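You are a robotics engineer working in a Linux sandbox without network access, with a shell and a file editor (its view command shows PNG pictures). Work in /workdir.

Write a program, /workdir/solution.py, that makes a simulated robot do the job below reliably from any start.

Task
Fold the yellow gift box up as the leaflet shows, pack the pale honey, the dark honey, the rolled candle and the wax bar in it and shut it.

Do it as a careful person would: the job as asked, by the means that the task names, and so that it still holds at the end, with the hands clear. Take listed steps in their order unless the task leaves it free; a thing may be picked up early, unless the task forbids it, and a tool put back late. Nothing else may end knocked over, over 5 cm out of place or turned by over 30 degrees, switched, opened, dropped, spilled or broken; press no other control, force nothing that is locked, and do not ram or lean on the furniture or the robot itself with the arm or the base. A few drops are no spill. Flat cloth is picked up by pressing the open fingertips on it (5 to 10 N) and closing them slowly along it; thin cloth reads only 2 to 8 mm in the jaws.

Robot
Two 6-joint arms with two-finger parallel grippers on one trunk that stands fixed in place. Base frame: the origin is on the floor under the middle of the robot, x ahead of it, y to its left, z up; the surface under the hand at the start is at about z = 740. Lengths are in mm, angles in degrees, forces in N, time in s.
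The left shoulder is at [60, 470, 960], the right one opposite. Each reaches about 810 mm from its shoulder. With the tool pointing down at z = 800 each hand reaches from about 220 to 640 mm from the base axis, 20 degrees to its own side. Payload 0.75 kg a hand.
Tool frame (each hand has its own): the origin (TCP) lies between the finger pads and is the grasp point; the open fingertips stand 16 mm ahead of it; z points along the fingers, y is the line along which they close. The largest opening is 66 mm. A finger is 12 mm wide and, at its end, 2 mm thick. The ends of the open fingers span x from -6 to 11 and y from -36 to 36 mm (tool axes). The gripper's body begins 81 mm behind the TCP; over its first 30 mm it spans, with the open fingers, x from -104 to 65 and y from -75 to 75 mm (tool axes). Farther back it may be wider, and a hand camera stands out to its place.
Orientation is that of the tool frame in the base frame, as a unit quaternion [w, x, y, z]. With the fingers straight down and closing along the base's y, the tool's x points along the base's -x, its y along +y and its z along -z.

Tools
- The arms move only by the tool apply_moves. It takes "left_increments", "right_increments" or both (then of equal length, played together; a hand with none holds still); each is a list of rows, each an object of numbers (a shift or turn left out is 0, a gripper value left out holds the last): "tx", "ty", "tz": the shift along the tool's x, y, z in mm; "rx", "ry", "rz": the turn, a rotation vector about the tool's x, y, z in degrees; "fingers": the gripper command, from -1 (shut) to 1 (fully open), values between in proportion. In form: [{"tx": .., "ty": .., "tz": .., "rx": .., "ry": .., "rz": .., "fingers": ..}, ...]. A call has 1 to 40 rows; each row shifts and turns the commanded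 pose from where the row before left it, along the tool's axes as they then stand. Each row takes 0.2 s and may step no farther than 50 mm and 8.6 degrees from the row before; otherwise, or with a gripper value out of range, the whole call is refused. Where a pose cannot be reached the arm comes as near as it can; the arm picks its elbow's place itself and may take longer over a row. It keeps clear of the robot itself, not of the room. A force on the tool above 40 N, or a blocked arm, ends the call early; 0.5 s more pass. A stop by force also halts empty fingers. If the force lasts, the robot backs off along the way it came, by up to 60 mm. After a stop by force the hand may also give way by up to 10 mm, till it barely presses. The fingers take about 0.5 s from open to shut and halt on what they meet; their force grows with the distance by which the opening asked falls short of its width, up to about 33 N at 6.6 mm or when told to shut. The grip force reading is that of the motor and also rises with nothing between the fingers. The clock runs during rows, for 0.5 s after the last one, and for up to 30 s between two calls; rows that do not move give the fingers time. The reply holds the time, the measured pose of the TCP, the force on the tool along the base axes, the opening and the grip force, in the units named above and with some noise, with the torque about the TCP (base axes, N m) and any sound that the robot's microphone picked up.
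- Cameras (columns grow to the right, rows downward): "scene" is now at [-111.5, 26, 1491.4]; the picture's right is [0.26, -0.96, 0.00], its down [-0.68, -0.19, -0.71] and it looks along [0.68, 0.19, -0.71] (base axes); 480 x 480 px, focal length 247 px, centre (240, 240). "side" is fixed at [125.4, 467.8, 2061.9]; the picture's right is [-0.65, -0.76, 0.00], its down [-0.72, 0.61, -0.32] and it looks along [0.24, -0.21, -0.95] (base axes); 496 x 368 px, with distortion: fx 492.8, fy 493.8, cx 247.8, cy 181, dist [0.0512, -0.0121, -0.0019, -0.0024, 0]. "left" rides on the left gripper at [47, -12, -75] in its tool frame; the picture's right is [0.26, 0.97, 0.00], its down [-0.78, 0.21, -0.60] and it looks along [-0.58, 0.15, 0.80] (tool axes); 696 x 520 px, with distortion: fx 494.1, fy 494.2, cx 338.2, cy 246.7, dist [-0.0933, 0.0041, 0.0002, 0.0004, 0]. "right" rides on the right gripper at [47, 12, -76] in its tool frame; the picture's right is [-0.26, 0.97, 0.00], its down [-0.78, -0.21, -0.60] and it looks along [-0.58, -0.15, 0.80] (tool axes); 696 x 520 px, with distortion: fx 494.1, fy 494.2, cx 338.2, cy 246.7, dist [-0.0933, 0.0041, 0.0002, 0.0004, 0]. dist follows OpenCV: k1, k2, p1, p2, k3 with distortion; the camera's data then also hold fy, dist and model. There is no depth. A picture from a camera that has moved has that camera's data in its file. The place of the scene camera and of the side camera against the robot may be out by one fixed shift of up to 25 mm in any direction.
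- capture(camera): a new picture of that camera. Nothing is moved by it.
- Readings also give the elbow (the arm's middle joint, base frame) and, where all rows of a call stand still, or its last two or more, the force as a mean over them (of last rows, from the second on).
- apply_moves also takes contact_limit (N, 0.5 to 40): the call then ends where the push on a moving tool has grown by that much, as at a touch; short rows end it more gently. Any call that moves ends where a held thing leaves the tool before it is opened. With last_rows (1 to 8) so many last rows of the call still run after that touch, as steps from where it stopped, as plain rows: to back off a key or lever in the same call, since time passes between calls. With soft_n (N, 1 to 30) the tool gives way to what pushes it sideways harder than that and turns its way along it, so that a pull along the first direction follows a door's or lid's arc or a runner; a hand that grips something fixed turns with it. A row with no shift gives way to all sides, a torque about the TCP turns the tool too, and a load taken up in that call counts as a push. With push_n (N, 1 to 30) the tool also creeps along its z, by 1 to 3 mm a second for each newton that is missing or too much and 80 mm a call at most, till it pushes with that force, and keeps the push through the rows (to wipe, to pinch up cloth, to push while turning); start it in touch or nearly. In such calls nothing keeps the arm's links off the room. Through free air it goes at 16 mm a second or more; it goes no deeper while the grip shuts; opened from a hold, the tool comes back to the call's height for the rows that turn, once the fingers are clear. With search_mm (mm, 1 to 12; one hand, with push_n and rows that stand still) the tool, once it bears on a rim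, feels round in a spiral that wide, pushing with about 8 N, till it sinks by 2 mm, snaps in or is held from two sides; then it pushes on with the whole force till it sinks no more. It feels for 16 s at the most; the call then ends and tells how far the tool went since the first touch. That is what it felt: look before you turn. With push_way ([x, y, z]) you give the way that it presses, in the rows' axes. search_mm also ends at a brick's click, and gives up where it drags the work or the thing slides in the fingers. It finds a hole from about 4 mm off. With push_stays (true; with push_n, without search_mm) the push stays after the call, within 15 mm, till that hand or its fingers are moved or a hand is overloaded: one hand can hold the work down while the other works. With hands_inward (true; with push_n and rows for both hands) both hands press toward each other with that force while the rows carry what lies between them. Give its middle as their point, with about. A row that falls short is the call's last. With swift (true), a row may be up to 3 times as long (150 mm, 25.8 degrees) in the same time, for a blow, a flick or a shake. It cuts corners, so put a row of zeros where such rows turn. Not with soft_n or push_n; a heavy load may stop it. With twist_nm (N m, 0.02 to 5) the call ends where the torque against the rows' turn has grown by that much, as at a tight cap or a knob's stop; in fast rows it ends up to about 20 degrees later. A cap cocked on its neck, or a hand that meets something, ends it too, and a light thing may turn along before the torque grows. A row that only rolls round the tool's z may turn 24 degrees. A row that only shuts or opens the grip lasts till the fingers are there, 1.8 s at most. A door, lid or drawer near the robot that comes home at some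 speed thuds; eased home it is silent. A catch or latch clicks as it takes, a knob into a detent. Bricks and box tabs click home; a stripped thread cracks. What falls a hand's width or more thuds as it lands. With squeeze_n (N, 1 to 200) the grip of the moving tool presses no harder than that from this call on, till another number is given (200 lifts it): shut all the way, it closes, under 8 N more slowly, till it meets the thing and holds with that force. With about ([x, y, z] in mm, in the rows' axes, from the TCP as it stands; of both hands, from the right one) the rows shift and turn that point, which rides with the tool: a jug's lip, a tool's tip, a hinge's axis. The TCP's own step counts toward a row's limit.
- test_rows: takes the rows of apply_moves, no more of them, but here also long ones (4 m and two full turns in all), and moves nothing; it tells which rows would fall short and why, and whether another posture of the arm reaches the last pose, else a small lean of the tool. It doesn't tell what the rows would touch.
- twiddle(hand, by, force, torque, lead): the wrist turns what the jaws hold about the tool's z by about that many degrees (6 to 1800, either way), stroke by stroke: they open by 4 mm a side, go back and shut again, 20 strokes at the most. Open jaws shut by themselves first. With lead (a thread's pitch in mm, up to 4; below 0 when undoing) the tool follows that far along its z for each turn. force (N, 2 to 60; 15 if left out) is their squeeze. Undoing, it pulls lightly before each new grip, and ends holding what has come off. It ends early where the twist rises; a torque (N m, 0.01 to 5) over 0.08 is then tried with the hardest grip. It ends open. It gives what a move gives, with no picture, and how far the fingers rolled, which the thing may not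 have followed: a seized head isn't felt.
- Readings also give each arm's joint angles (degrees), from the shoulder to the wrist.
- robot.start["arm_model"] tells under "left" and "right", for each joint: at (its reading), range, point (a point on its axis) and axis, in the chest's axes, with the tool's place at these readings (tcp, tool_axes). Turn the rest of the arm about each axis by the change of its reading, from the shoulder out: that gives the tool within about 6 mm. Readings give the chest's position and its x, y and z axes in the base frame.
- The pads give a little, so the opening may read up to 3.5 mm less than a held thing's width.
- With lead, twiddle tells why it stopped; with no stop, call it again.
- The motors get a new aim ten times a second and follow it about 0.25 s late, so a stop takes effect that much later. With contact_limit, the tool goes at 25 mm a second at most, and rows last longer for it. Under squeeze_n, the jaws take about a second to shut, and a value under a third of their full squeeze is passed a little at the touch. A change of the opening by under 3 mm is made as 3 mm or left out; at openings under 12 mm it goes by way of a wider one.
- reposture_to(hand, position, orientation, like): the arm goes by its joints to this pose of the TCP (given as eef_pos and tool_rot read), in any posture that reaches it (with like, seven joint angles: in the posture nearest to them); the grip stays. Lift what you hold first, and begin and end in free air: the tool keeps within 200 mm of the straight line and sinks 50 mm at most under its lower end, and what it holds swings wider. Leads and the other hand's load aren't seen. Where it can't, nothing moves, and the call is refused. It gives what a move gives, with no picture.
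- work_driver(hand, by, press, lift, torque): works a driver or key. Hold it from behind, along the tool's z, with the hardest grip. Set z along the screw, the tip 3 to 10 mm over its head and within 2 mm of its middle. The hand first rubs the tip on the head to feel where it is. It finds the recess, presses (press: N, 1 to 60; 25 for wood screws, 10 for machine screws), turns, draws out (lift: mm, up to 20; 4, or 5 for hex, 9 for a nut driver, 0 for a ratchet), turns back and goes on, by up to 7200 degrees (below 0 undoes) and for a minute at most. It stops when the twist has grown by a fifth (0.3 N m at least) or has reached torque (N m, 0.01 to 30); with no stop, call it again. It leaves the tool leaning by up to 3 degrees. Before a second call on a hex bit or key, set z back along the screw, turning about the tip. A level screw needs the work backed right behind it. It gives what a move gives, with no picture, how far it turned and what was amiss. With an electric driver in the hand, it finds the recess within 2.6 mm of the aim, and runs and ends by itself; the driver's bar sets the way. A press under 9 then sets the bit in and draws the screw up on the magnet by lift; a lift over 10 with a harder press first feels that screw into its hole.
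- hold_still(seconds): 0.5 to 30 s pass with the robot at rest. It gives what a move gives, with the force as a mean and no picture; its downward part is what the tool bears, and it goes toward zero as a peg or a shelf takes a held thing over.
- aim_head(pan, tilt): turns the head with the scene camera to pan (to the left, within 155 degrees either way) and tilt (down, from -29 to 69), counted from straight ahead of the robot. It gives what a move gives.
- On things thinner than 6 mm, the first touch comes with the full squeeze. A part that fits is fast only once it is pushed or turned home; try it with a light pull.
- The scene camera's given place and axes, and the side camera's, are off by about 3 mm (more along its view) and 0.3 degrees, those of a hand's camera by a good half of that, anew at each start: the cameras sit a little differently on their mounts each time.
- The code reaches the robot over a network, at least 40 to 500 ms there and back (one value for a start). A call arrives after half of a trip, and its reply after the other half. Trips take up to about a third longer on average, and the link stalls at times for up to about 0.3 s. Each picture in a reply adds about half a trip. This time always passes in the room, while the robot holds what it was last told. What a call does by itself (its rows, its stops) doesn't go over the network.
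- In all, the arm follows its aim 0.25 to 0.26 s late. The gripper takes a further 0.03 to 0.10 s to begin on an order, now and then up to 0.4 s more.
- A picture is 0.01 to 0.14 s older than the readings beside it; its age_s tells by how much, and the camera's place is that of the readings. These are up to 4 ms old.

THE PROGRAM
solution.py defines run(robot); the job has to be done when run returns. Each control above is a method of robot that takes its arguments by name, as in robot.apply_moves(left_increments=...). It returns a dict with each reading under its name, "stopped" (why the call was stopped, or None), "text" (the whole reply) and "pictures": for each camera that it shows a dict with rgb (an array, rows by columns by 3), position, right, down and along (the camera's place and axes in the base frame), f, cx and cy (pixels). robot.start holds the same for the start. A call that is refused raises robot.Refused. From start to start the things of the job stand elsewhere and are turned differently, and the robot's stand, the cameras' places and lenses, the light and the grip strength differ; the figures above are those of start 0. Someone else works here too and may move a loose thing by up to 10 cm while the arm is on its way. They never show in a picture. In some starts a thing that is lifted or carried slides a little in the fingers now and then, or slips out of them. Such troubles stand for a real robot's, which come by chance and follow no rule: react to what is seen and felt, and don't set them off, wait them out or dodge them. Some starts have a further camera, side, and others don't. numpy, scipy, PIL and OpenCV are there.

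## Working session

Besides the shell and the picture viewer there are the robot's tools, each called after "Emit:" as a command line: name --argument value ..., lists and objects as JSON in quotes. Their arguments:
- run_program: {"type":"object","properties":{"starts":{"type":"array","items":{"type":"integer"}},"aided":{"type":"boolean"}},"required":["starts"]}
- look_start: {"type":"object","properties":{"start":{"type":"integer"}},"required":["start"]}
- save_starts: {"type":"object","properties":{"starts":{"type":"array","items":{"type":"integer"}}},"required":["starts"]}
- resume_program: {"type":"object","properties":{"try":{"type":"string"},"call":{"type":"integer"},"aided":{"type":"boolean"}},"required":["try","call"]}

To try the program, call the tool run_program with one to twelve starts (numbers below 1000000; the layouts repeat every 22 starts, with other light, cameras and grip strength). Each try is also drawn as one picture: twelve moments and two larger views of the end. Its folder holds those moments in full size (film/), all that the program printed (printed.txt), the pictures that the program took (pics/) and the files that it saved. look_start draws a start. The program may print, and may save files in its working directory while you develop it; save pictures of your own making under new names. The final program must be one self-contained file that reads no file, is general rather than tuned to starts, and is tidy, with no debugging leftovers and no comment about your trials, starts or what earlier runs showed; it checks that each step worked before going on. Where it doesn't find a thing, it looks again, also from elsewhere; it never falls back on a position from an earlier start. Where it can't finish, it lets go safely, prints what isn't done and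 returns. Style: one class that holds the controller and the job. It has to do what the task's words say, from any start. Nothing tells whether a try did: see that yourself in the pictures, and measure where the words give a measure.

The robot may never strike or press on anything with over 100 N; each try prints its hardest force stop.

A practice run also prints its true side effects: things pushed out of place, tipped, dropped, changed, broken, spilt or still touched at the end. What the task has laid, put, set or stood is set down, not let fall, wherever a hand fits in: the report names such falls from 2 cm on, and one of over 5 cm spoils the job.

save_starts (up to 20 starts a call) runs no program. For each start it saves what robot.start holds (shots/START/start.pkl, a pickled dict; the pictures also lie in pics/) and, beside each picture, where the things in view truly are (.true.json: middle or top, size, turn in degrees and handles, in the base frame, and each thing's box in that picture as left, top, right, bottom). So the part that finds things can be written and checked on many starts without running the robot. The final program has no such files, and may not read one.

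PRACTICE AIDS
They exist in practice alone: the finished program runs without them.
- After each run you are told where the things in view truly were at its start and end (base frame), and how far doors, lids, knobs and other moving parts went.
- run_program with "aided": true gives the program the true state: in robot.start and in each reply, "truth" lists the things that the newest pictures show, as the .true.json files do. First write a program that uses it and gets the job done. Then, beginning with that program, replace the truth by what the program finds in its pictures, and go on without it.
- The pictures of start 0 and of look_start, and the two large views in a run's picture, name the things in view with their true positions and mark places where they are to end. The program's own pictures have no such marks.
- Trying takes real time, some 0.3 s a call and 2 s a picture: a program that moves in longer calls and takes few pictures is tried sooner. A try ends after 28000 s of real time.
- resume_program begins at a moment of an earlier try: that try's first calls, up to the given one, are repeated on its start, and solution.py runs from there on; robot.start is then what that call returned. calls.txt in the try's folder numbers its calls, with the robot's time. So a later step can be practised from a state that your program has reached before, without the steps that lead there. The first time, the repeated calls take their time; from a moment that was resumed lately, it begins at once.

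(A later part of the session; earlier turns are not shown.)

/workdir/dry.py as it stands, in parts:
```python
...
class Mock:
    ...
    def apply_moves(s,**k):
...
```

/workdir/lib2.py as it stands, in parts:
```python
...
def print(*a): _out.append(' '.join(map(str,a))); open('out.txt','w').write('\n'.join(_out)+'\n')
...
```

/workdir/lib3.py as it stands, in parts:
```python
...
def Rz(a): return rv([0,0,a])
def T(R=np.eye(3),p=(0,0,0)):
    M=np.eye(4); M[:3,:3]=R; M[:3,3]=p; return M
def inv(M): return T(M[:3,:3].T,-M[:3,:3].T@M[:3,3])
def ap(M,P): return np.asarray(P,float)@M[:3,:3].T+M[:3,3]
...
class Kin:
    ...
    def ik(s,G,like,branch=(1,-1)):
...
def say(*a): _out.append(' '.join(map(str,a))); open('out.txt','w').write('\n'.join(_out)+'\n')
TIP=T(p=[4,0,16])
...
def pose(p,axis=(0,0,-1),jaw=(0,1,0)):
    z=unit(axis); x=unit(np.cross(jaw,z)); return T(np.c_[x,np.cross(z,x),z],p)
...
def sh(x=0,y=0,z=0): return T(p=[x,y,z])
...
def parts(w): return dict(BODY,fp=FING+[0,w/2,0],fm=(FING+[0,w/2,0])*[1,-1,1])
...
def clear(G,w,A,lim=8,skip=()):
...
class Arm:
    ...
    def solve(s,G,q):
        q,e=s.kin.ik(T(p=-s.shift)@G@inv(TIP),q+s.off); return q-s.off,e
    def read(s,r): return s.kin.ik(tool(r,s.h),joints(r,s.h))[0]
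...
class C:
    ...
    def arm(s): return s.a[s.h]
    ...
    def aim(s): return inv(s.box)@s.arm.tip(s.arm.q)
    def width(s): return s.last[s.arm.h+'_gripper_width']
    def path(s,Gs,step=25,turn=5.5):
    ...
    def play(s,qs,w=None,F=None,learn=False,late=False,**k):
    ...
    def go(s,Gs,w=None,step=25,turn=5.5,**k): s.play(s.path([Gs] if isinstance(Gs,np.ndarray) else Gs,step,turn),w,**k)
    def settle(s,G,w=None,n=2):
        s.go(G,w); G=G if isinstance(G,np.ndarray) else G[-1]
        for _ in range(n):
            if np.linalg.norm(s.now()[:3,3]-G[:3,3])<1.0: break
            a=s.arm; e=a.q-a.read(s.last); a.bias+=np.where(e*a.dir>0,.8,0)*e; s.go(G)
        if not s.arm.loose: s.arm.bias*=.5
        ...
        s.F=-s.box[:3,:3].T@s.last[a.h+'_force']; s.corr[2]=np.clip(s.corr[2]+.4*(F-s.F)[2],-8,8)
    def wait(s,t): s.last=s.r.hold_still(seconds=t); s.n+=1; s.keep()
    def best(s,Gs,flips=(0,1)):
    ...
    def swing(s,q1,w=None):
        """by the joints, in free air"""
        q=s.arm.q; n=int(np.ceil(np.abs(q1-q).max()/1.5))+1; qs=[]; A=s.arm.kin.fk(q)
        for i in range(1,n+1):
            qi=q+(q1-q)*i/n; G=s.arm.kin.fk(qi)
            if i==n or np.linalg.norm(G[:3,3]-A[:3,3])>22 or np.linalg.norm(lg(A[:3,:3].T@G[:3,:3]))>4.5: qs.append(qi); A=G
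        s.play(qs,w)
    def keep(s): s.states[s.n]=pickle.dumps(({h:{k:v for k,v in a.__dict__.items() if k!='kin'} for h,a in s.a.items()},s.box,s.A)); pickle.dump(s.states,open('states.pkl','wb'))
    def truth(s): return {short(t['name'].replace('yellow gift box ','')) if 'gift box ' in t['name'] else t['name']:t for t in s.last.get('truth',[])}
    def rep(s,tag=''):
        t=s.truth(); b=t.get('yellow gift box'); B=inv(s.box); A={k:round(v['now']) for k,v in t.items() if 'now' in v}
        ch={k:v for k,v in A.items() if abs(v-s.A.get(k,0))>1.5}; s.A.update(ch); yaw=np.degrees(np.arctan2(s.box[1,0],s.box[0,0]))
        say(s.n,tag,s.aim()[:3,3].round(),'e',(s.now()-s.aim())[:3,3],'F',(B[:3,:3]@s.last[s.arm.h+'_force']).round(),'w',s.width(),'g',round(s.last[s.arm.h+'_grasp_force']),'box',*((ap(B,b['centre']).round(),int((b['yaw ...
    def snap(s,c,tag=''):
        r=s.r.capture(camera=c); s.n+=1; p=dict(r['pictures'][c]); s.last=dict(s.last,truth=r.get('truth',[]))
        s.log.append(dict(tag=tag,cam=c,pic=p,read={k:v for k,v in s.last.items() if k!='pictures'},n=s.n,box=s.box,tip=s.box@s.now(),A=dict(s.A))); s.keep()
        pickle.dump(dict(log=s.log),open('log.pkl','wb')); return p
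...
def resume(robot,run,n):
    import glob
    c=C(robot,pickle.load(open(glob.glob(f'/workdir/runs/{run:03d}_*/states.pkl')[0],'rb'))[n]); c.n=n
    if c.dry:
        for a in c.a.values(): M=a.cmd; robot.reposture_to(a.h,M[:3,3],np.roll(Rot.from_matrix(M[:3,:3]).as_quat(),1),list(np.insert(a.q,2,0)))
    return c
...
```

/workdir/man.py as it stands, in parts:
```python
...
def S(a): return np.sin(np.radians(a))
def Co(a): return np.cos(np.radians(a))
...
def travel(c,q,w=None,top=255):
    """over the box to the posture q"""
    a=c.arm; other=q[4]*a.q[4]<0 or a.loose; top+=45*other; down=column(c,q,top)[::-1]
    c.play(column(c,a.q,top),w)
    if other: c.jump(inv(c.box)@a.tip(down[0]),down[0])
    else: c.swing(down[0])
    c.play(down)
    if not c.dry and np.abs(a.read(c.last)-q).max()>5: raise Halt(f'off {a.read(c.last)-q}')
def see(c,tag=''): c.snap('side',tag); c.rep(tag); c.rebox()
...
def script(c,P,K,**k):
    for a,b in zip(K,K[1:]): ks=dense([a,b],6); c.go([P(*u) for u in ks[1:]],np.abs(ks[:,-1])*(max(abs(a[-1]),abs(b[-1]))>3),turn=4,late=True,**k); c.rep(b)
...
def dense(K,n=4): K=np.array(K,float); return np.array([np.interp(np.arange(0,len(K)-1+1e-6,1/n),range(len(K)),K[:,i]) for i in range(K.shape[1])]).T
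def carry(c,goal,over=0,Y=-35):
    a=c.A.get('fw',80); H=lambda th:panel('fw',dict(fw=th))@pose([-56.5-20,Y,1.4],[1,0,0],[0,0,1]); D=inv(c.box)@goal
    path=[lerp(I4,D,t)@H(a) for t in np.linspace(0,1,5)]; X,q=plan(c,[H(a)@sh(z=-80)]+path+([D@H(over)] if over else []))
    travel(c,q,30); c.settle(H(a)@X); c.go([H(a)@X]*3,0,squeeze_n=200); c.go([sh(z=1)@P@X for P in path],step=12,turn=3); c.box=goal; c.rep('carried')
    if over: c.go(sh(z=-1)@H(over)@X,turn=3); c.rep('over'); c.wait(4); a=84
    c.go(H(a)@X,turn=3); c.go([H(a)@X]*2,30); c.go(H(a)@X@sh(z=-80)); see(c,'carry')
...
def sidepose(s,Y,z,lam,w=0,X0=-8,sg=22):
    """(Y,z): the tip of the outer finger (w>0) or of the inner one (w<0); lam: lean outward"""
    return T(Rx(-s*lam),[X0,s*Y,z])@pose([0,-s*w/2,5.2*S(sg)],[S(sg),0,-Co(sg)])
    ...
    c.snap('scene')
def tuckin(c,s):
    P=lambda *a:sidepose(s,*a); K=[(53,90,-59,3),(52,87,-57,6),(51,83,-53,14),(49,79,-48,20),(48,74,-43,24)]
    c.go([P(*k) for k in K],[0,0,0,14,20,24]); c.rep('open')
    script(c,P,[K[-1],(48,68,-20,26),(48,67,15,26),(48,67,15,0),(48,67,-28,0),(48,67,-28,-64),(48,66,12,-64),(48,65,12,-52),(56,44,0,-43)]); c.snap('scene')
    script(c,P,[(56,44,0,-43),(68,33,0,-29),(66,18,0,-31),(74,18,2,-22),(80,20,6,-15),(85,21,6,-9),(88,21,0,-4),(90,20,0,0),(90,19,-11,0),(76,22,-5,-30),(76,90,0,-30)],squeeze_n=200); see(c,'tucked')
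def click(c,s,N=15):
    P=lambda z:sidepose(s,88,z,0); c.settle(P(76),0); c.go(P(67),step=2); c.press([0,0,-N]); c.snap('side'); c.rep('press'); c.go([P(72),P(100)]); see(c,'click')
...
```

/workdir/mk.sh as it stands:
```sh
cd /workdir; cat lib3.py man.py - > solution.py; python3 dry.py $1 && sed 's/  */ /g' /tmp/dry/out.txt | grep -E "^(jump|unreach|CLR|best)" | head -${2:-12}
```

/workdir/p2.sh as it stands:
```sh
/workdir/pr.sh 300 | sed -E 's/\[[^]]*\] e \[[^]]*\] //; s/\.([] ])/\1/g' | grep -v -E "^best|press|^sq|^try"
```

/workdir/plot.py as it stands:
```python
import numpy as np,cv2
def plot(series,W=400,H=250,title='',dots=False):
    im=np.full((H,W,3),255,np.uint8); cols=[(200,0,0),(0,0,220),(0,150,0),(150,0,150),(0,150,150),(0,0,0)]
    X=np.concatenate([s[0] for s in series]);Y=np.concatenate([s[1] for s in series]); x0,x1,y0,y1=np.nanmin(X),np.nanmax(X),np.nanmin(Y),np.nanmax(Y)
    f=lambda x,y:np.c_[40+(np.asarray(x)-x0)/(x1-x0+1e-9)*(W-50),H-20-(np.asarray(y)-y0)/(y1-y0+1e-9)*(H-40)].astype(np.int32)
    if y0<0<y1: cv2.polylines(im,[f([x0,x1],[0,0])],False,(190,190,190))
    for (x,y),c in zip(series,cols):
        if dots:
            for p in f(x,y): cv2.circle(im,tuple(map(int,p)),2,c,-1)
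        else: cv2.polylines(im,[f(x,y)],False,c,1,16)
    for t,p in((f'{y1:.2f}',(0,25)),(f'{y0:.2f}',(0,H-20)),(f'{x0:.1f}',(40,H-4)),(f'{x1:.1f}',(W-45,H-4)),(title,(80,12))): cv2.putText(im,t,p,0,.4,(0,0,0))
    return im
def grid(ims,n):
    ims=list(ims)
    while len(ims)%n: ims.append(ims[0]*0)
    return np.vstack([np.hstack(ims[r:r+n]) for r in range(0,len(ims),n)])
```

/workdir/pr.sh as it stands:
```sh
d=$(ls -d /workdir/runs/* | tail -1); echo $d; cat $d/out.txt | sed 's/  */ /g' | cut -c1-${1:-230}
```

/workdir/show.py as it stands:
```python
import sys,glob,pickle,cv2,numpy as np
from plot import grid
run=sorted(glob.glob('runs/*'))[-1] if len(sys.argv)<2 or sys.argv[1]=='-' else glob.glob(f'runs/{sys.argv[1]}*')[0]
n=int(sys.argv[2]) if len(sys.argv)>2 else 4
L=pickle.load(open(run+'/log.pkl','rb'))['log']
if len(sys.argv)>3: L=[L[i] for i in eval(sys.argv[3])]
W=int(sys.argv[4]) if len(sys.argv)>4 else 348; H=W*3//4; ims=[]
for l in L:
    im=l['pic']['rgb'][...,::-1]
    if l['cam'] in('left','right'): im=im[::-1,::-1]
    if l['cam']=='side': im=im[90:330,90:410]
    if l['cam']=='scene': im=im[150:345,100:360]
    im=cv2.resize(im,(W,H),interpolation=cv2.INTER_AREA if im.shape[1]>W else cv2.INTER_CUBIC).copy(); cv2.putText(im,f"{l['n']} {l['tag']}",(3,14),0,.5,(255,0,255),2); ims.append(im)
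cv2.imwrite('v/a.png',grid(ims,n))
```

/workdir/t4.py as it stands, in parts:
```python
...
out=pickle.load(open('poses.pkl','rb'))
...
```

View /workdir/v/a.png

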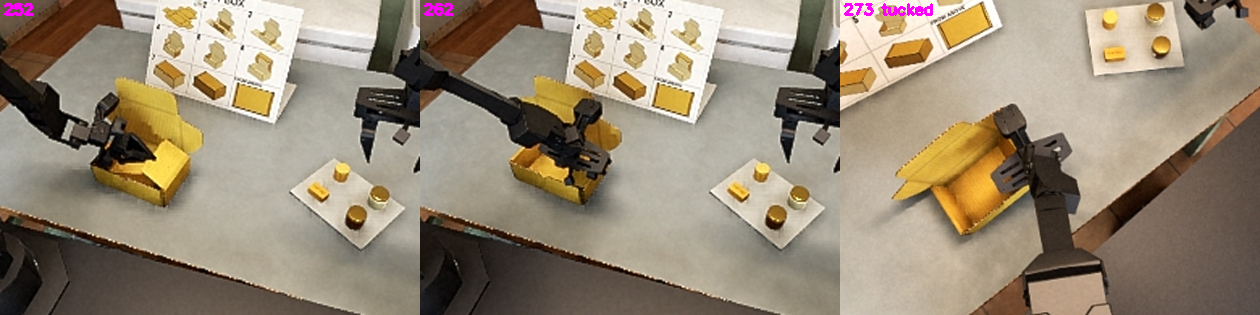

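View /workdir/v/lay.png

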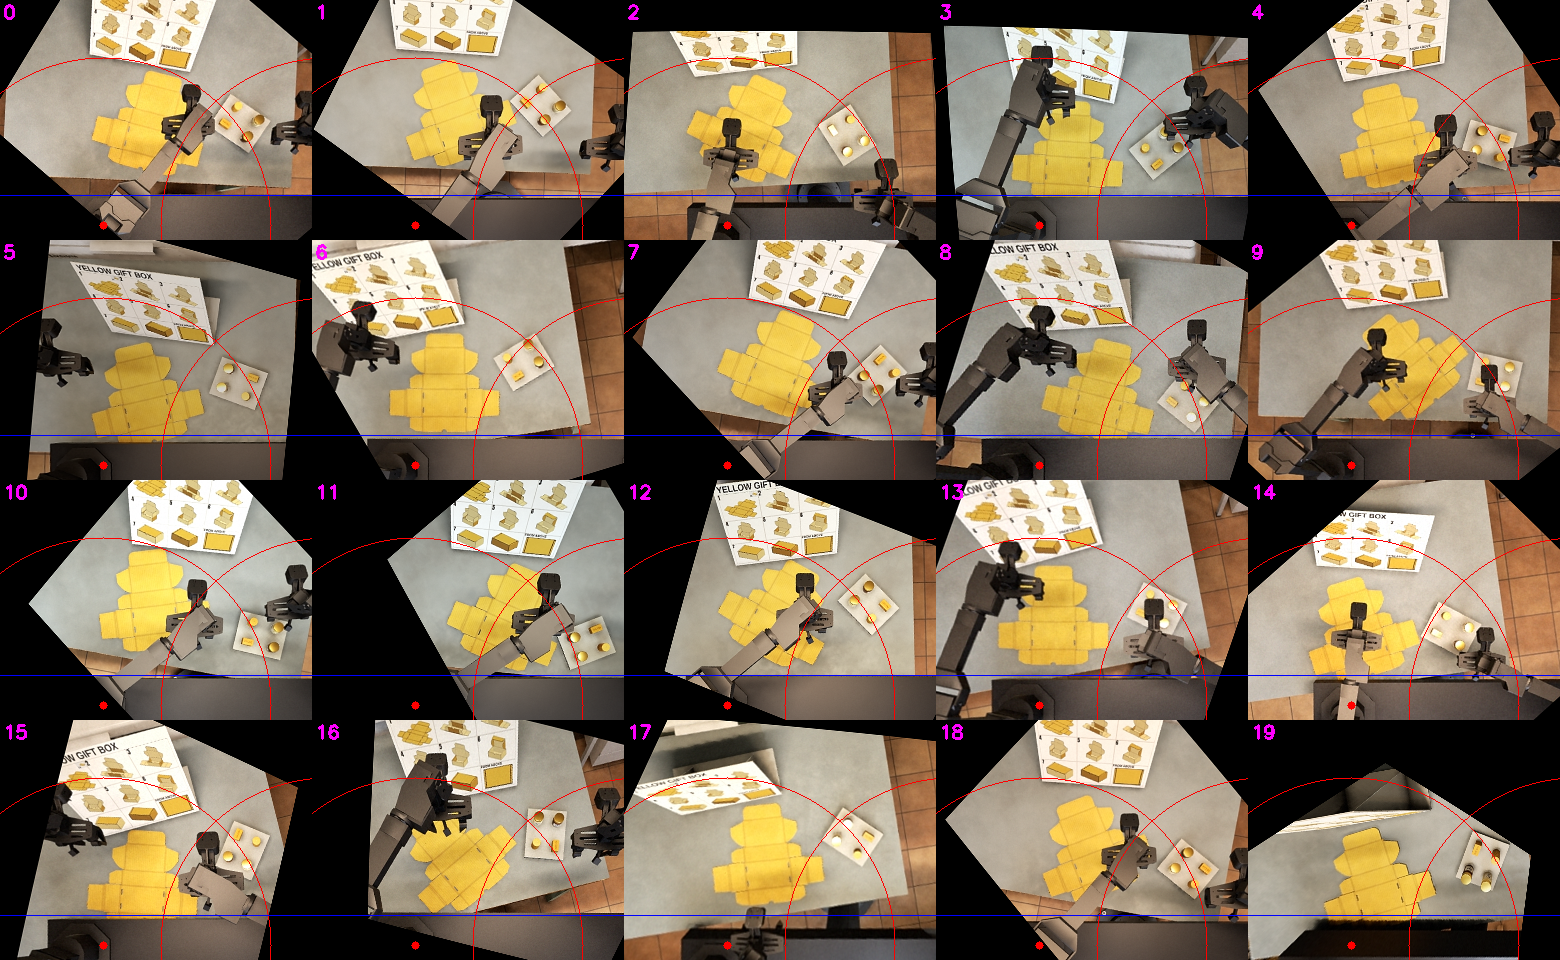

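```bash
cd /workdir && python3 - <<'E'
s=open('man.py').read()
i=s.index('def tuckin'); j=s.index('def click')
s=s[:i]+'''def flow(c,P,K,**k):
    qs=[]; ws=[]; q0=c.arm.q
    for u in dense(K,5)[1:]:
        p=c.path([P(*u)],25,6); qs+=p; ws+=[abs(u[-1])]*len(p); c.arm.q=p[-1]
    c.arm.q=q0; c.play(qs,[ws[0]]+ws,late=True,**k); c.rep(K[-1])
def tuckin(c,s):
    P=lambda *a:sidepose(s,*a); K=[(53,90,-59,3),(52,87,-57,6),(51,83,-53,14),(49,79,-48,20),(48,74,-43,24)]
    c.go([P(*k) for k in K],[0,0,0,14,20,24]); c.rep('open')
    flow(c,P,[K[-1],(48,69,-20,26),(48,68,15,26),(48,68,15,0)]); flow(c,P,[(48,68,15,0),(48,68,-28,0),(48,68,-28,-64),(48,67,12,-64)])
    script(c,P,[(48,67,12,-64),(44,65,10,-45),(38,54,4,-43),(36,44,0,-39)]); c.box=c.box@sh(y=-20*s)
    script(c,P,[(56,44,0,-39),(68,33,0,-27),(66,18,0,-29),(74,18,2,-22),(80,20,6,-15),(85,21,6,-9),(88,21,0,-4),(90,20,0,0)],squeeze_n=200)
    for l in(11,16,21):
        c.go(P(90-l*.3,18,-l),turn=2); c.rep(l)
        if 'click' in c.last['text']: break
    script(c,P,[(90-l*.3,18,-l,0),(70,24,0,-40),(70,90,0,-40)]); see(c,'tucked')
'''+s[j:]
open('man.py','w').write(s)
E
./mk.sh <<'E'
def job(robot):
    c=resume(robot,81,251); tuckin(c,-1)
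E
```

```text
dry ok 20
```

Emit:
resume_program --try "081_start0" --call 252 --aided true

```text
start 0: the program ran to its end; ended at 682 s after 18 calls; force stops 0; side effects: none; picture: runs/082_start0/film.png
truly, at the start (base frame, mm): yellow gift box middle [401.0, 294.0, 741.0], turned -104.0 degrees; pale honey middle [479.0, -148.0, 767.0], turned 146.0 degrees; yellow gift box inside top [405.0, 293.0, 743.0], turned -104.0 degrees; dark honey middle [413.0, -103.0, 767.0], turned 146.0 degrees; rolled candle middle [536.0, -65.0, 765.0], turned 146.0 degrees; wax bar middle [469.0, -20.0, 758.0], turned -124.0 degrees; yellow gift box right outer wall middle [370.0, 173.0, 741.0], turned to -0.0 degrees (shut 90.0, open 0.0); yellow gift box right front ear middle [288.0, 204.0, 741.0], turned to -0.0 degrees (shut 90.0, open 0.0); honey gift fittings board middle [474.0, -84.0, 744.0], turned 146.0 degrees; yellow gift box right wall top middle [361.0, 139.0, 741.0], turned to 0.0 degrees (shut 90.0, open 0.0); yellow gift box front wall middle [316.0, 316.0, 741.0], turned to 0.0 degrees (shut 90.0, open 0.0); yellow gift box right back ear middle [456.0, 161.0, 741.0], turned to 0.0 degrees (shut 90.0, open 0.0); yellow gift box right inner wall middle [353.0, 106.0, 741.0], turned to 0.0 degrees (shut 90.0, open 0.0); yellow gift box back wall middle [486.0, 272.0, 741.0], turned to -0.0 degrees (shut 90.0, open 0.0); yellow gift box left front ear middle [345.0, 427.0, 741.0], turned to -0.0 degrees (shut 90.0, open 0.0); yellow gift box left outer wall middle [432.0, 415.0, 741.0], turned to -0.0 degrees (shut 90.0, open 0.0)
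truly, at the end (base frame, mm): yellow gift box middle [424.0, 409.0, 741.0], turned -98.0 degrees; pale honey middle [479.0, -148.0, 767.0], turned 146.0 degrees; yellow gift box inside top [428.0, 409.0, 743.0], turned -98.0 degrees; dark honey middle [413.0, -103.0, 767.0], turned 146.0 degrees; rolled candle middle [536.0, -65.0, 765.0], turned 146.0 degrees; wax bar middle [469.0, -20.0, 758.0], turned -124.0 degrees; yellow gift box right wall top middle [411.0, 320.0, 805.0], turned to 85.6 degrees (shut 90.0, open 0.0); yellow gift box right lid wing middle [468.0, 297.0, 860.0], turned to 0.4 degrees (shut 90.0, open 0.0); yellow gift box right inner wall middle [412.0, 324.0, 774.0], turned to 93.7 degrees (shut 90.0, open 0.0); yellow gift box right outer wall middle [411.0, 317.0, 773.0], turned to 89.6 degrees (shut 90.0, open 0.0); yellow gift box lid middle [482.0, 401.0, 859.0], turned to -0.1 degrees (shut 90.0, open 0.0); yellow gift box front wall middle [367.0, 417.0, 773.0], turned to 88.9 degrees (shut 90.0, open 0.0); yellow gift box back wall middle [480.0, 401.0, 773.0], turned to 88.9 degrees (shut 90.0, open 0.0); yellow gift box tuck flap middle [484.0, 401.0, 942.0], turned to 0.0 degrees (shut 90.0, open 0.0); yellow gift box left wall top middle [436.0, 499.0, 805.0], turned to 80.3 degrees (shut 90.0, open 0.0); yellow gift box left inner wall middle [436.0, 495.0, 775.0], turned to 98.9 degrees (shut 90.0, open 0.0)
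truly, parts that move: yellow gift box right outer wall turns from 90 (shut) to 0 (open) degrees: -0 at the start, -0 to 90.4 on the way, 89.6 at the end; yellow gift box right front ear turns from 90 (shut) to 0 (open) degrees: -0 at the start, -0 to 90 on the way, 89.5 at the end; yellow gift box right wall top turns from 90 (shut) to 0 (open) degrees: 0 at the start, 0 to 99.7 on the way, 85.6 at the end; yellow gift box front wall turns from 90 (shut) to 0 (open) degrees: 0 at the start, 0 to 88.9 on the way, 88.9 at the end; yellow gift box right back ear turns from 90 (shut) to 0 (open) degrees: 0 at the start, 0 to 90 on the way, 89.5 at the end; yellow gift box right inner wall turns from 90 (shut) to 0 (open) degrees: 0 at the start, 0 to 103.9 on the way, 93.7 at the end; yellow gift box back wall turns from 90 (shut) to 0 (open) degrees: -0 at the start, -0 to 88.9 on the way, 88.9 at the end; yellow gift box left front ear turns from 90 (shut) to 0 (open) degrees: -0 at the start, -0 to -0 on the way, -0 at the end
```

```bash
cd /workdir && ./p2.sh
```

```text
/workdir/runs/082_start0
252 open F [ 4 3 -3] w 23.9 g 1 box [2 3 1] 0 0 rwt=64 row=90 rfe=90 bw=88
253 (48, 68, 15, 0) F [-3 1 4] w 0.0 g 24 box [3 5 1] 0 0 riw=11 rwt=81 row=85
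255 (48, 67, 12, -64) F [-6 4 4] w 63.7 g 0 box [2 9 1] -1 0 rwt=86 row=82
256 (44, 65, 10, -45) F [ 6 -3 -3] w 45.0 g 1 box [2 9 1] -1 0 row=85
257 (38, 54, 4, -43) F [ 3 -2 -2] w 42.1 g 1 box [ 3 12 1] -1 0 rwt=94 row=90
258 (36, 44, 0, -39) F [-1 -4 7] w 39.2 g 1 box [ 3 16 1] -1 0 rwt=100 riw=22
259 (68, 33, 0, -27) F [-2 1 5] w 26.8 g 2 box [ 3 -3 1] 0 0 riw=50
260 (66, 18, 0, -29) F [ 0 -3 4] w 27.7 g 2 box [ 2 -1 1] 0 0 riw=59
261 (74, 18, 2, -22) F [-4 2 4] w 23.9 g 9 box [ 2 -3 1] 0 0 riw=67 rwt=95
262 (80, 20, 6, -15) F [-3 1 4] w 16.6 g 9 box [ 2 -2 2] 0 0 riw=94 rwt=76
263 (85, 21, 6, -9) F [-0 1 -6] w 13.1 g 17 box [ 3 -3 3] 0 1 riw=103 rwt=71
264 (88, 21, 0, -4) F [ 7 -3 -5] w 8.5 g 17 box [ 1 -1 3] 0 1 rwt=76
265 (90, 20, 0, 0) F [-1 0 4] w 8.3 g 33 box [ 1 -0 2] 0 1 
266 text: ['heard: click, click']
266 11 F [-2 -4 8] w 11.5 g 34 box [2 3 3] 0 1 riw=95 rwt=86
267 (70, 24, 0, -40) F [-6 4 3] w 40.7 g 0 box [4 3 1] 0 0 fw=89
268 (70, 90, 0, -40) F [ 1 -0 -6] w 40.7 g 0 box [4 3 1] 0 0 
269 tucked F [ 1 -0 -6] w 40.7 g 0 box [4 3 1] 0 0 
```

```bash
cd /workdir && cat >> man.py <<'E'
TABLE=sh(z=740)
ITEM={'pale honey':(40,39,20,(25,-43),3,36),'dark honey':(40,39,20,(25,9),3,36),'rolled candle':(32,34,17,(-9,-17),4,25),'wax bar':(26,20,6,(3,46),0,27)}
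def hold(n,p,psi,sg): return T(Rz(psi),p)@pose([ITEM[n][4],0,ITEM[n][2]],[S(sg),0,-Co(sg)])
def items(c):
    t=c.truth(); return {n:(np.array(t[n]['centre'])-[0,0,740+ITEM[n][1]/2],t[n]['yaw']) for n in ITEM if n in t}
def room(G,others):
    P=ap(G,np.vstack(list(parts(66).values()))); P=P[P[:,2]<70]
    return min([30]+[np.maximum(np.hypot(*(P-p)[:,:2].T)-(25 if n=='wax bar' else ITEM[n][0]/2),P[:,2]-p[2]-ITEM[n][1]).min() for n,(p,_) in others.items()])
def grasp(c,h,n,p,yaws,sgs,others):
    a=c.a[h]; az=np.degrees(np.arctan2(p[1]-a.kin.o[1],p[0]-60)); out=[(-99,None,None,0)]
    for psi in (az+np.arange(-45,46,15) if yaws is None else yaws):
        for sg in sgs:
            G=hold(n,p,psi,sg); qs=[a.kin.ik(TABLE@sh(z=z)@G@inv(TIP),np.zeros(6),(1,))[0] for z in(0,80)]
            m=min(min(q[2]-22,(q-a.kin.rng[:,0]).min(),(a.kin.rng[:,1]-q).min(),q[4]-5) for q in qs)
            if m>0: out.append((min(m,2*room(G,others),25)-.1*sg-.02*abs((psi-az+180)%360-180),G,qs[0]-a.off,sg))
    return max(out,key=lambda o:o[0])
def pick(c,n,G,q):
    travel(c,q,66,130); c.settle(G); c.go([G]*2,0,squeeze_n=15); c.rep('pick'); c.go(sh(z=70)@G); c.wait(1); c.rep('lift')
def put(c,n,G):
    c.settle(sh(z=6)@G); c.go(G,step=3); c.rep('put'); c.go([G]*2,c.width()+8); c.go(sh(z=80)@G)
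def pack(c,names=ITEM):
    box=c.box
    for n in names:
        c.box=TABLE; c.snap('side'); c.snap('scene'); c.it.update(items(c)); p,yaw=c.it.pop(n); wax=n=='wax bar'; sg=ITEM[n][5]
        m,G,q,_=grasp(c,'L',n,p,[yaw,yaw+180] if wax else None,[sg],c.it); say('best',n,m)
        if m<0:
            c.h='R'; home=c.arm.q; m,G,q,s1=grasp(c,'R',n,p,yaw+np.arange(4)*90 if wax else None,range(10,46,5),c.it); pick(c,n,G,q)
            p=np.array([380,60,0.]); H=hold(n,p,55,s1); c.go(sh(z=78)@H); put(c,n,H); c.swing(home); c.h='L'
            c.snap('side'); p,yaw=(p,-40) if c.dry else items(c)[n]; m,G,q,_=grasp(c,'L',n,p,[yaw,yaw+180] if wax else None,[sg],c.it); say('best',n,m)
        pick(c,n,G,q); c.box=box; H=hold(n,[*ITEM[n][3],2.8],0,sg); out=sh(-20,-200-H[1,3],75)@H
        c.swing(c.arm.solve(box@out,c.arm.q)[0]); c.go([sh(-10,0,75)@H,sh(z=45)@H]); put(c,n,H); c.snap('left'); c.go([sh(-20,0,80)@H,out]); see(c,n); box=c.box
        say({k:ap(inv(box)@TABLE,v[0]).round() for k,v in items(c).items() if k not in c.it})
E
python3 -c "
import json
for t in json.load(open('/workdir/shots/0/pics/000_side.true.json'))['things']:
    if 'box' not in t['name']: print(t)"
./mk.sh <<'E'
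def job(robot):
    c=resume(robot,82,269); c.it={}; c.go(sh(0,-110,20)@c.aim()); pack(c); c.snap('scene')
E
```

```text
{'name': 'pale honey', 'centre': [479.0, -148.0, 767.0], 'size': [40.0, 40.0, 39.0], 'yaw': 146.0, 'tilt': 0, 'foot_top_z': [748.0, 787.0], 'box': [322, 92, 337, 110]}
{'name': 'dark honey', 'centre': [413.0, -103.0, 767.0], 'size': [40.0, 40.0, 39.0], 'yaw': 146.0, 'tilt': 0, 'foot_top_z': [748.0, 787.0], 'box': [326, 117, 342, 135]}
{'name': 'rolled candle', 'centre': [536.0, -65.0, 765.0], 'size': [32.0, 32.0, 34.0], 'yaw': 146.0, 'tilt': 0, 'foot_top_z': [748.0, 782.0], 'box': [290, 98, 302, 113]}
{'name': 'wax bar', 'centre': [469.0, -20.0, 758.0], 'size': [44.0, 26.0, 20.0], 'yaw': -124.0, 'tilt': 0, 'foot_top_z': [748.0, 768.0], 'box': [290, 125, 307, 137]}
{'name': 'honey gift fittings board', 'centre': [474.0, -84.0, 744.0], 'size': [160.0, 200.0, 8.0], 'yaw': 146.0, 'tilt': 0, 'foot_top_z': [740.0, 748.0], 'box': [276, 91, 353, 147]}
dry ok 138
best pale honey -99
best pale honey 20.5
best dark honey 9.92312018335175
best rolled candle -99
best rolled candle 21.6
best wax bar -99
best wax bar 8.935892936393744
```

Emit:
resume_program --try "082_start0" --call 270 --aided true

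```text
start 0: the program crashed; ended at 753 s after 43 calls; force stops 0; side effects: none; picture: runs/083_start0/film.png
truly, at the start (base frame, mm): yellow gift box middle [401.0, 294.0, 741.0], turned -104.0 degrees; pale honey middle [479.0, -148.0, 767.0], turned 146.0 degrees; yellow gift box inside top [405.0, 293.0, 743.0], turned -104.0 degrees; dark honey middle [413.0, -103.0, 767.0], turned 146.0 degrees; rolled candle middle [536.0, -65.0, 765.0], turned 146.0 degrees; wax bar middle [469.0, -20.0, 758.0], turned -124.0 degrees; yellow gift box right outer wall middle [370.0, 173.0, 741.0], turned to -0.0 degrees (shut 90.0, open 0.0); yellow gift box right front ear middle [288.0, 204.0, 741.0], turned to -0.0 degrees (shut 90.0, open 0.0); honey gift fittings board middle [474.0, -84.0, 744.0], turned 146.0 degrees; yellow gift box right wall top middle [361.0, 139.0, 741.0], turned to 0.0 degrees (shut 90.0, open 0.0); yellow gift box front wall middle [316.0, 316.0, 741.0], turned to 0.0 degrees (shut 90.0, open 0.0); yellow gift box right back ear middle [456.0, 161.0, 741.0], turned to 0.0 degrees (shut 90.0, open 0.0); yellow gift box right inner wall middle [353.0, 106.0, 741.0], turned to 0.0 degrees (shut 90.0, open 0.0); yellow gift box back wall middle [486.0, 272.0, 741.0], turned to -0.0 degrees (shut 90.0, open 0.0); yellow gift box left front ear middle [345.0, 427.0, 741.0], turned to -0.0 degrees (shut 90.0, open 0.0); yellow gift box left outer wall middle [432.0, 415.0, 741.0], turned to -0.0 degrees (shut 90.0, open 0.0)
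truly, at the end (base frame, mm): yellow gift box middle [420.0, 403.0, 741.0], turned -95.0 degrees; pale honey middle [440.0, 362.0, 762.0], turned -122.0 degrees; yellow gift box inside top [424.0, 403.0, 743.0], turned -95.0 degrees; dark honey middle [413.0, -103.0, 767.0], turned 146.0 degrees; rolled candle middle [536.0, -65.0, 765.0], turned 146.0 degrees; wax bar middle [469.0, -20.0, 758.0], turned -124.0 degrees; yellow gift box right lid wing middle [469.0, 293.0, 860.0], turned to 0.4 degrees (shut 90.0, open 0.0); yellow gift box right wall top middle [412.0, 314.0, 805.0], turned to 85.6 degrees (shut 90.0, open 0.0); yellow gift box right outer wall middle [411.0, 310.0, 773.0], turned to 89.6 degrees (shut 90.0, open 0.0); yellow gift box right inner wall middle [412.0, 317.0, 774.0], turned to 93.8 degrees (shut 90.0, open 0.0); yellow gift box tuck flap middle [480.0, 398.0, 942.0], turned to 0.0 degrees (shut 90.0, open 0.0); yellow gift box lid middle [478.0, 398.0, 859.0], turned to -0.1 degrees (shut 90.0, open 0.0); yellow gift box front wall middle [363.0, 409.0, 773.0], turned to 89.1 degrees (shut 90.0, open 0.0); yellow gift box back wall middle [477.0, 398.0, 773.0], turned to 89.0 degrees (shut 90.0, open 0.0); yellow gift box left wall top middle [428.0, 493.0, 805.0], turned to 80.3 degrees (shut 90.0, open 0.0); yellow gift box left lid wing middle [487.0, 503.0, 860.0], turned to 0.4 degrees (shut 90.0, open 0.0)
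truly, parts that move: yellow gift box right outer wall turns from 90 (shut) to 0 (open) degrees: -0 at the start, -0 to 90.4 on the way, 89.6 at the end; yellow gift box right front ear turns from 90 (shut) to 0 (open) degrees: -0 at the start, -0 to 90 on the way, 89.5 at the end; yellow gift box right wall top turns from 90 (shut) to 0 (open) degrees: 0 at the start, 0 to 99.7 on the way, 85.6 at the end; yellow gift box front wall turns from 90 (shut) to 0 (open) degrees: 0 at the start, 0 to 89.1 on the way, 89.1 at the end; yellow gift box right back ear turns from 90 (shut) to 0 (open) degrees: 0 at the start, 0 to 90 on the way, 89.5 at the end; yellow gift box right inner wall turns from 90 (shut) to 0 (open) degrees: 0 at the start, 0 to 103.9 on the way, 93.8 at the end; yellow gift box back wall turns from 90 (shut) to 0 (open) degrees: -0 at the start, -0 to 89 on the way, 89 at the end; yellow gift box left front ear turns from 90 (shut) to 0 (open) degrees: -0 at the start, -0 to -0 on the way, -0 at the end
Traceback (most recent call last):
  File "solution.py", line 232, in run
    try: job(robot)
         ~~~^^^^^^^
  File "solution.py", line 388, in job
    c=resume(robot,82,269); c.it={}; c.go(sh(0,-110,20)@c.aim()); pack(c); c.snap('scene')
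                                                                  ~~~~^^^
  File "solution.py", line 384, in pack
    pick(c,n,G,q); c.box=box; H=hold(n,[*ITEM[n][3],2.8],0,sg); out=sh(-20,-200-H[1,3],75)@H
    ~~~~^^^^^^^^^
  File "solution.py", line 372, in pick
    travel(c,q,66,130); c.settle(G); c.go([G]*2,0,squeeze_n=15); c.rep('pick'); c.go(sh(z=70)@G); c.wait(1); c.rep('lift')
    ~~~~~~^^^^^^^^^^^^
  File "solution.py", line 252, in travel
    if other: c.jump(inv(c.box)@a.tip(down[0]),down[0])
              ~~~~~~^^^^^^^^^^^^^^^^^^^^^^^^^^^^^^^^^^^
  File "solution.py", line 190, in jump
    s.last=s.r.reposture_to(hand=a.h,position=M[:3,3].tolist(),orientation=np.roll(Rot.from_matrix(M[:3,:3]).as_quat(),1).tolist(),like=np.insert(qc,2,0).tolist()); s.n+=1
           ~~~~~~~~~~~~~~~~^^^^^^^^^^^^^^^^^^^^^^^^^^^^^^^^^^^^^^^^^^^^^^^^^^^^^^^^^^^^^^^^^^^^^^^^^^^^^^^^^^^^^^^^^^^^^^^^^^^^^^^^^^^^^^^^^^^^^^^^^^^^^^^^^^^^^^^^
Refused: it found no way there; nothing moved
```

```bash
cd /workdir && ./pr.sh 150; python3 show.py - 3 "[i for i,l in enumerate(L) if l['cam']=='left']+[-2,-1]" 420
```

```text
/workdir/runs/083_start0
best pale honey -99
278 pick [ 481. -146. 28.] e [1.1 1.3 1.4] F [ 4. 4. -3.] w 38.2 g 0 box [424. 409. 1.] -8 0 
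280 lift [ 481. -146. 98.] e [0.3 0.8 0.5] F [-1. 0. -6.] w 36.7 g 12 box [424. 409. 1.] -8 0 
285 put [382. 62. 20.] e [-0.3 0.8 -0.4] F [ -7. -12. 5.] w 36.7 g 13 box [424. 409. 1.] -8 0 
best pale honey 20.5
295 pick [379. 55. 20.] e [-0.4 1.1 -1.4] F [ 5. -3. -6.] w 45.7 g 0 box [424. 409. 1.] -8 0 
297 lift [379. 55. 89.] e [ 1.9 -1.1 -1.9] F [-0. 0. -6.] w 38.2 g 13 box [424. 409. 1.] -8 0 
303 put [ 28. -43. 23.] e [-1.7 0.2 0. ] F [-5. -0. 6.] w 38.2 g 13 box [-1. -2. 1.] 0 0 
308 pale honey [ 8. -200. 98.] e [ 2.1 -2.2 0.6] F [-4. 5. 2.] w 46.3 g 0 box [-3. -7. 1.] 2 0 
{'pale honey': array([ 24., -39., 2.])}
best dark honey 9.92312018335175
```

View /workdir/v/a.png

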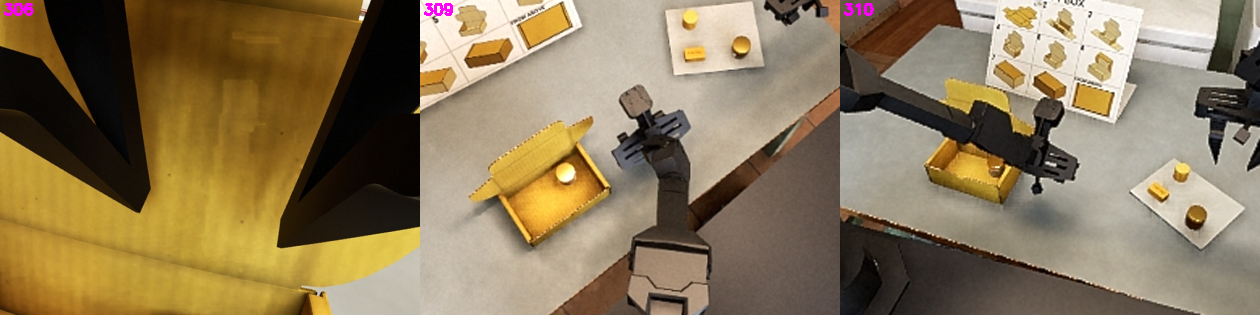

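```bash
cd /workdir && python3 - <<'E'
s=open('lib3.py').read()
s=s.replace("    def wait(s,t):","""    def grip(s,w,**k):
        a=s.arm; a.f=min(1,w/33-1); s.last=s.r.apply_moves(**{a.h+'_increments':[dict(fingers=a.f)]},**k); s.n+=1; s.keep()
    def wait(s,t):""")
open('lib3.py','w').write(s)
s=open('man.py').read()
s=s.replace("c.go([G]*2,0,squeeze_n=15); c.rep('pick'); c.go(sh(z=70)@G); c.wait(1); c.rep('lift')","c.grip(0,squeeze_n=15); c.rep('pick'); c.go(sh(z=70)@G)")
s=s.replace("c.go([G]*2,c.width()+8)","c.grip(c.width()+8)")
open('man.py','w').write(s)
E
cat tb.py | head -20; python3 - <<'E'
import os; os.chdir('/workdir')
from lib3 import *
exec(open('man.py').read())
A=dict(fw=89,bw=89,**{k+n:90 for k in 'lr' for n in('fe','be','ow','wt','iw')})
for n in ITEM:
    H=hold(n,[*ITEM[n][3],2.8],0,ITEM[n][5]); print(n,clear(H,ITEM[n][0]+7,A),clear(sh(z=60)@H,ITEM[n][0]+7,A))
E
./mk.sh <<'E'
def job(robot):
    c=resume(robot,83,308); c.it={}; carry(c,T(Rz(20),[415,380,740]),Y=0); c.go(sh(0,-110,20)@c.aim()); pack(c,list(ITEM)[1:]); c.snap('scene')
E
```

```text
from lib3 import *
exec(open('man.py').read())
st=pickle.load(open('shots/0/start.pkl','rb'))
class R: start=st
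c=C(R)
def table(n,Gs,fl=(0,1),rho=range(-30,100,15),rs=(260,310,360,410,470)):
    print(n,'  ',' '.join(f'{p:4d}' for p in rho))
    for r in rs:
        row=[]
        for p in rho:
            c.box=T(Rz(p),[60+r,470,740]); m,f,qs=c.best(Gs,fl); row.append(f'{int(m):3d}'+('-' if qs[0,4]<0 else ' ') if m>0 else '  . ')
        print(r,'  ',' '.join(row))
def Qp(crease,out,w=60):
    out=np.array(out,float); ax=np.cross(out,[0,0,1]); B=np.array([*crease,0])
    return [about(B,ax,l)@pose(B+out*w/2,jaw=out) for l in range(0,57,8)]
pale honey {'mount/lid': 0, 'mount/tuck': 5, 'cam/fw': -1, 'cam/rwt': 7, 'cam/riw': 7, 'fm/rfe': 0, 'fm/row': 2, 'fm/rwt': -1, 'fm/riw': -1} {'mount/tuck': 1}
dark honey {'mount/lid': 0, 'mount/tuck': 5, 'cam/fw': -1} {'mount/tuck': 1}
rolled candle {'mount/lid': 6, 'fp/fw': 1, 'fm/fw': 1} {'mount/tuck': 7}
wax bar {'mount/lid': 2, 'mount/llw': 7, 'cam/fw': 1, 'fp/table': 6, 'fp/base': 4, 'fp/fw': 1, 'fp/lfe': 3, 'fp/low': 6, 'fp/lwt': -1, 'fp/liw': -1, 'fm/table': 6, 'fm/base': 4, 'fm/fw': 1} {'mount/tuck': 3}
dry ok 110
best 31 0 [ 12. 3. 128. -0. 46. -81.]
best dark honey 9.92312018335175
best rolled candle -99
best rolled candle 21.6
best wax bar -99
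best wax bar 8.935892936393744
```

Emit:
resume_program --try "083_start0" --call 309 --aided true

```text
start 0: the program ran to its end; ended at 951 s after 107 calls; force stops 0; side effects: none; picture: runs/084_start0/film.png
truly, at the start (base frame, mm): yellow gift box middle [401.0, 294.0, 741.0], turned -104.0 degrees; pale honey middle [479.0, -148.0, 767.0], turned 146.0 degrees; yellow gift box inside top [405.0, 293.0, 743.0], turned -104.0 degrees; dark honey middle [413.0, -103.0, 767.0], turned 146.0 degrees; rolled candle middle [536.0, -65.0, 765.0], turned 146.0 degrees; wax bar middle [469.0, -20.0, 758.0], turned -124.0 degrees; yellow gift box right outer wall middle [370.0, 173.0, 741.0], turned to -0.0 degrees (shut 90.0, open 0.0); yellow gift box right front ear middle [288.0, 204.0, 741.0], turned to -0.0 degrees (shut 90.0, open 0.0); honey gift fittings board middle [474.0, -84.0, 744.0], turned 146.0 degrees; yellow gift box right wall top middle [361.0, 139.0, 741.0], turned to 0.0 degrees (shut 90.0, open 0.0); yellow gift box front wall middle [316.0, 316.0, 741.0], turned to 0.0 degrees (shut 90.0, open 0.0); yellow gift box right back ear middle [456.0, 161.0, 741.0], turned to 0.0 degrees (shut 90.0, open 0.0); yellow gift box right inner wall middle [353.0, 106.0, 741.0], turned to 0.0 degrees (shut 90.0, open 0.0); yellow gift box back wall middle [486.0, 272.0, 741.0], turned to -0.0 degrees (shut 90.0, open 0.0); yellow gift box left front ear middle [345.0, 427.0, 741.0], turned to -0.0 degrees (shut 90.0, open 0.0); yellow gift box left outer wall middle [432.0, 415.0, 741.0], turned to -0.0 degrees (shut 90.0, open 0.0)
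truly, at the end (base frame, mm): yellow gift box middle [413.0, 383.0, 741.0], turned -71.0 degrees; pale honey middle [453.0, 349.0, 762.0], turned -99.0 degrees; yellow gift box inside top [417.0, 384.0, 743.0], turned -71.0 degrees; dark honey middle [439.0, 402.0, 762.0], turned -131.0 degrees; rolled candle middle [412.0, 364.0, 760.0], turned -84.0 degrees; wax bar middle [403.0, 426.0, 753.0], turned 20.0 degrees; yellow gift box right wall top middle [442.0, 297.0, 805.0], turned to 85.6 degrees (shut 90.0, open 0.0); yellow gift box right lid wing middle [502.0, 302.0, 860.0], turned to 0.4 degrees (shut 90.0, open 0.0); yellow gift box right outer wall middle [443.0, 294.0, 773.0], turned to 89.6 degrees (shut 90.0, open 0.0); yellow gift box right inner wall middle [441.0, 301.0, 774.0], turned to 93.7 degrees (shut 90.0, open 0.0); yellow gift box lid middle [468.0, 401.0, 859.0], turned to -0.1 degrees (shut 90.0, open 0.0); yellow gift box front wall middle [360.0, 364.0, 773.0], turned to 89.5 degrees (shut 90.0, open 0.0); yellow gift box back wall middle [467.0, 401.0, 773.0], turned to 89.3 degrees (shut 90.0, open 0.0); yellow gift box tuck flap middle [469.0, 402.0, 942.0], turned to 0.0 degrees (shut 90.0, open 0.0); honey gift fittings board middle [474.0, -84.0, 744.0], turned 146.0 degrees; yellow gift box left wall top middle [384.0, 468.0, 805.0], turned to 80.3 degrees (shut 90.0, open 0.0)
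truly, parts that move: yellow gift box right outer wall turns from 90 (shut) to 0 (open) degrees: -0 at the start, -0 to 89.6 on the way, 89.6 at the end; yellow gift box right front ear turns from 90 (shut) to 0 (open) degrees: -0 at the start, -0 to -0 on the way, -0 at the end; yellow gift box right wall top turns from 90 (shut) to 0 (open) degrees: 0 at the start, 0 to 85.6 on the way, 85.6 at the end; yellow gift box front wall turns from 90 (shut) to 0 (open) degrees: 0 at the start, 0 to 89.5 on the way, 89.5 at the end; yellow gift box right back ear turns from 90 (shut) to 0 (open) degrees: 0 at the start, 0 to 0 on the way, 0 at the end; yellow gift box right inner wall turns from 90 (shut) to 0 (open) degrees: 0 at the start, 0 to 93.8 on the way, 93.7 at the end; yellow gift box back wall turns from 90 (shut) to 0 (open) degrees: -0 at the start, -0 to 89.3 on the way, 89.3 at the end; yellow gift box left front ear turns from 90 (shut) to 0 (open) degrees: -0 at the start, -0 to -0 on the way, -0 at the end
```

```bash
cd /workdir && ./p2.sh; python3 show.py - 3 "[-3,-2,-1]" 420
```

```text
/workdir/runs/084_start0
314 carried F [-4 5 4] w 1.8 g 33 box [0 1 2] 0 0 
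318 carry F [ 0 -1 -6] w 29.9 g 0 box [1 1 1] 0 0 
327 pick F [ 2 -4 -0] w 37.8 g 17 box [416 381 1] 20 0 
334 put F [-3 4 5] w 38.0 g 17 box [1 0 1] 0 0 
339 dark honey F [-3 7 1] w 45.9 g 0 box [ 0 -1 1] 0 0 
{'dark honey': array([30., 11., 2])}
348 pick F [-3 -4 4] w 31.0 g 12 box [416 380 1] 20 0 
354 put F [-5 -9 2] w 31.0 g 12 box [416 380 1] 20 0 
365 pick F [-2 1 1] w 30.8 g 13 box [416 380 1] 20 0 
372 put F [-5 5 9] w 30.8 g 13 box [ 0 -1 1] 0 0 
377 rolled candle F [-3 8 1] w 38.9 g 0 box [ 0 -1 1] 0 0 
{'rolled candle': array([ -7., -16., 3])}
385 pick F [6 6 0] w 25.2 g 16 box [416 380 1] 20 0 
391 put F [-4 -5 6] w 25.0 g 16 box [416 380 1] 20 0 
402 pick F [ 3 -2 -0] w 25.2 g 16 box [416 380 1] 20 0 
409 put F [-9 8 18] w 25.2 g 16 box [ 0 -1 1] 0 0 
414 wax bar F [-3 7 1] w 33.1 g 0 box [-2 3 1] 0 0 
{'wax bar': array([ 4., 44., 3])}
```

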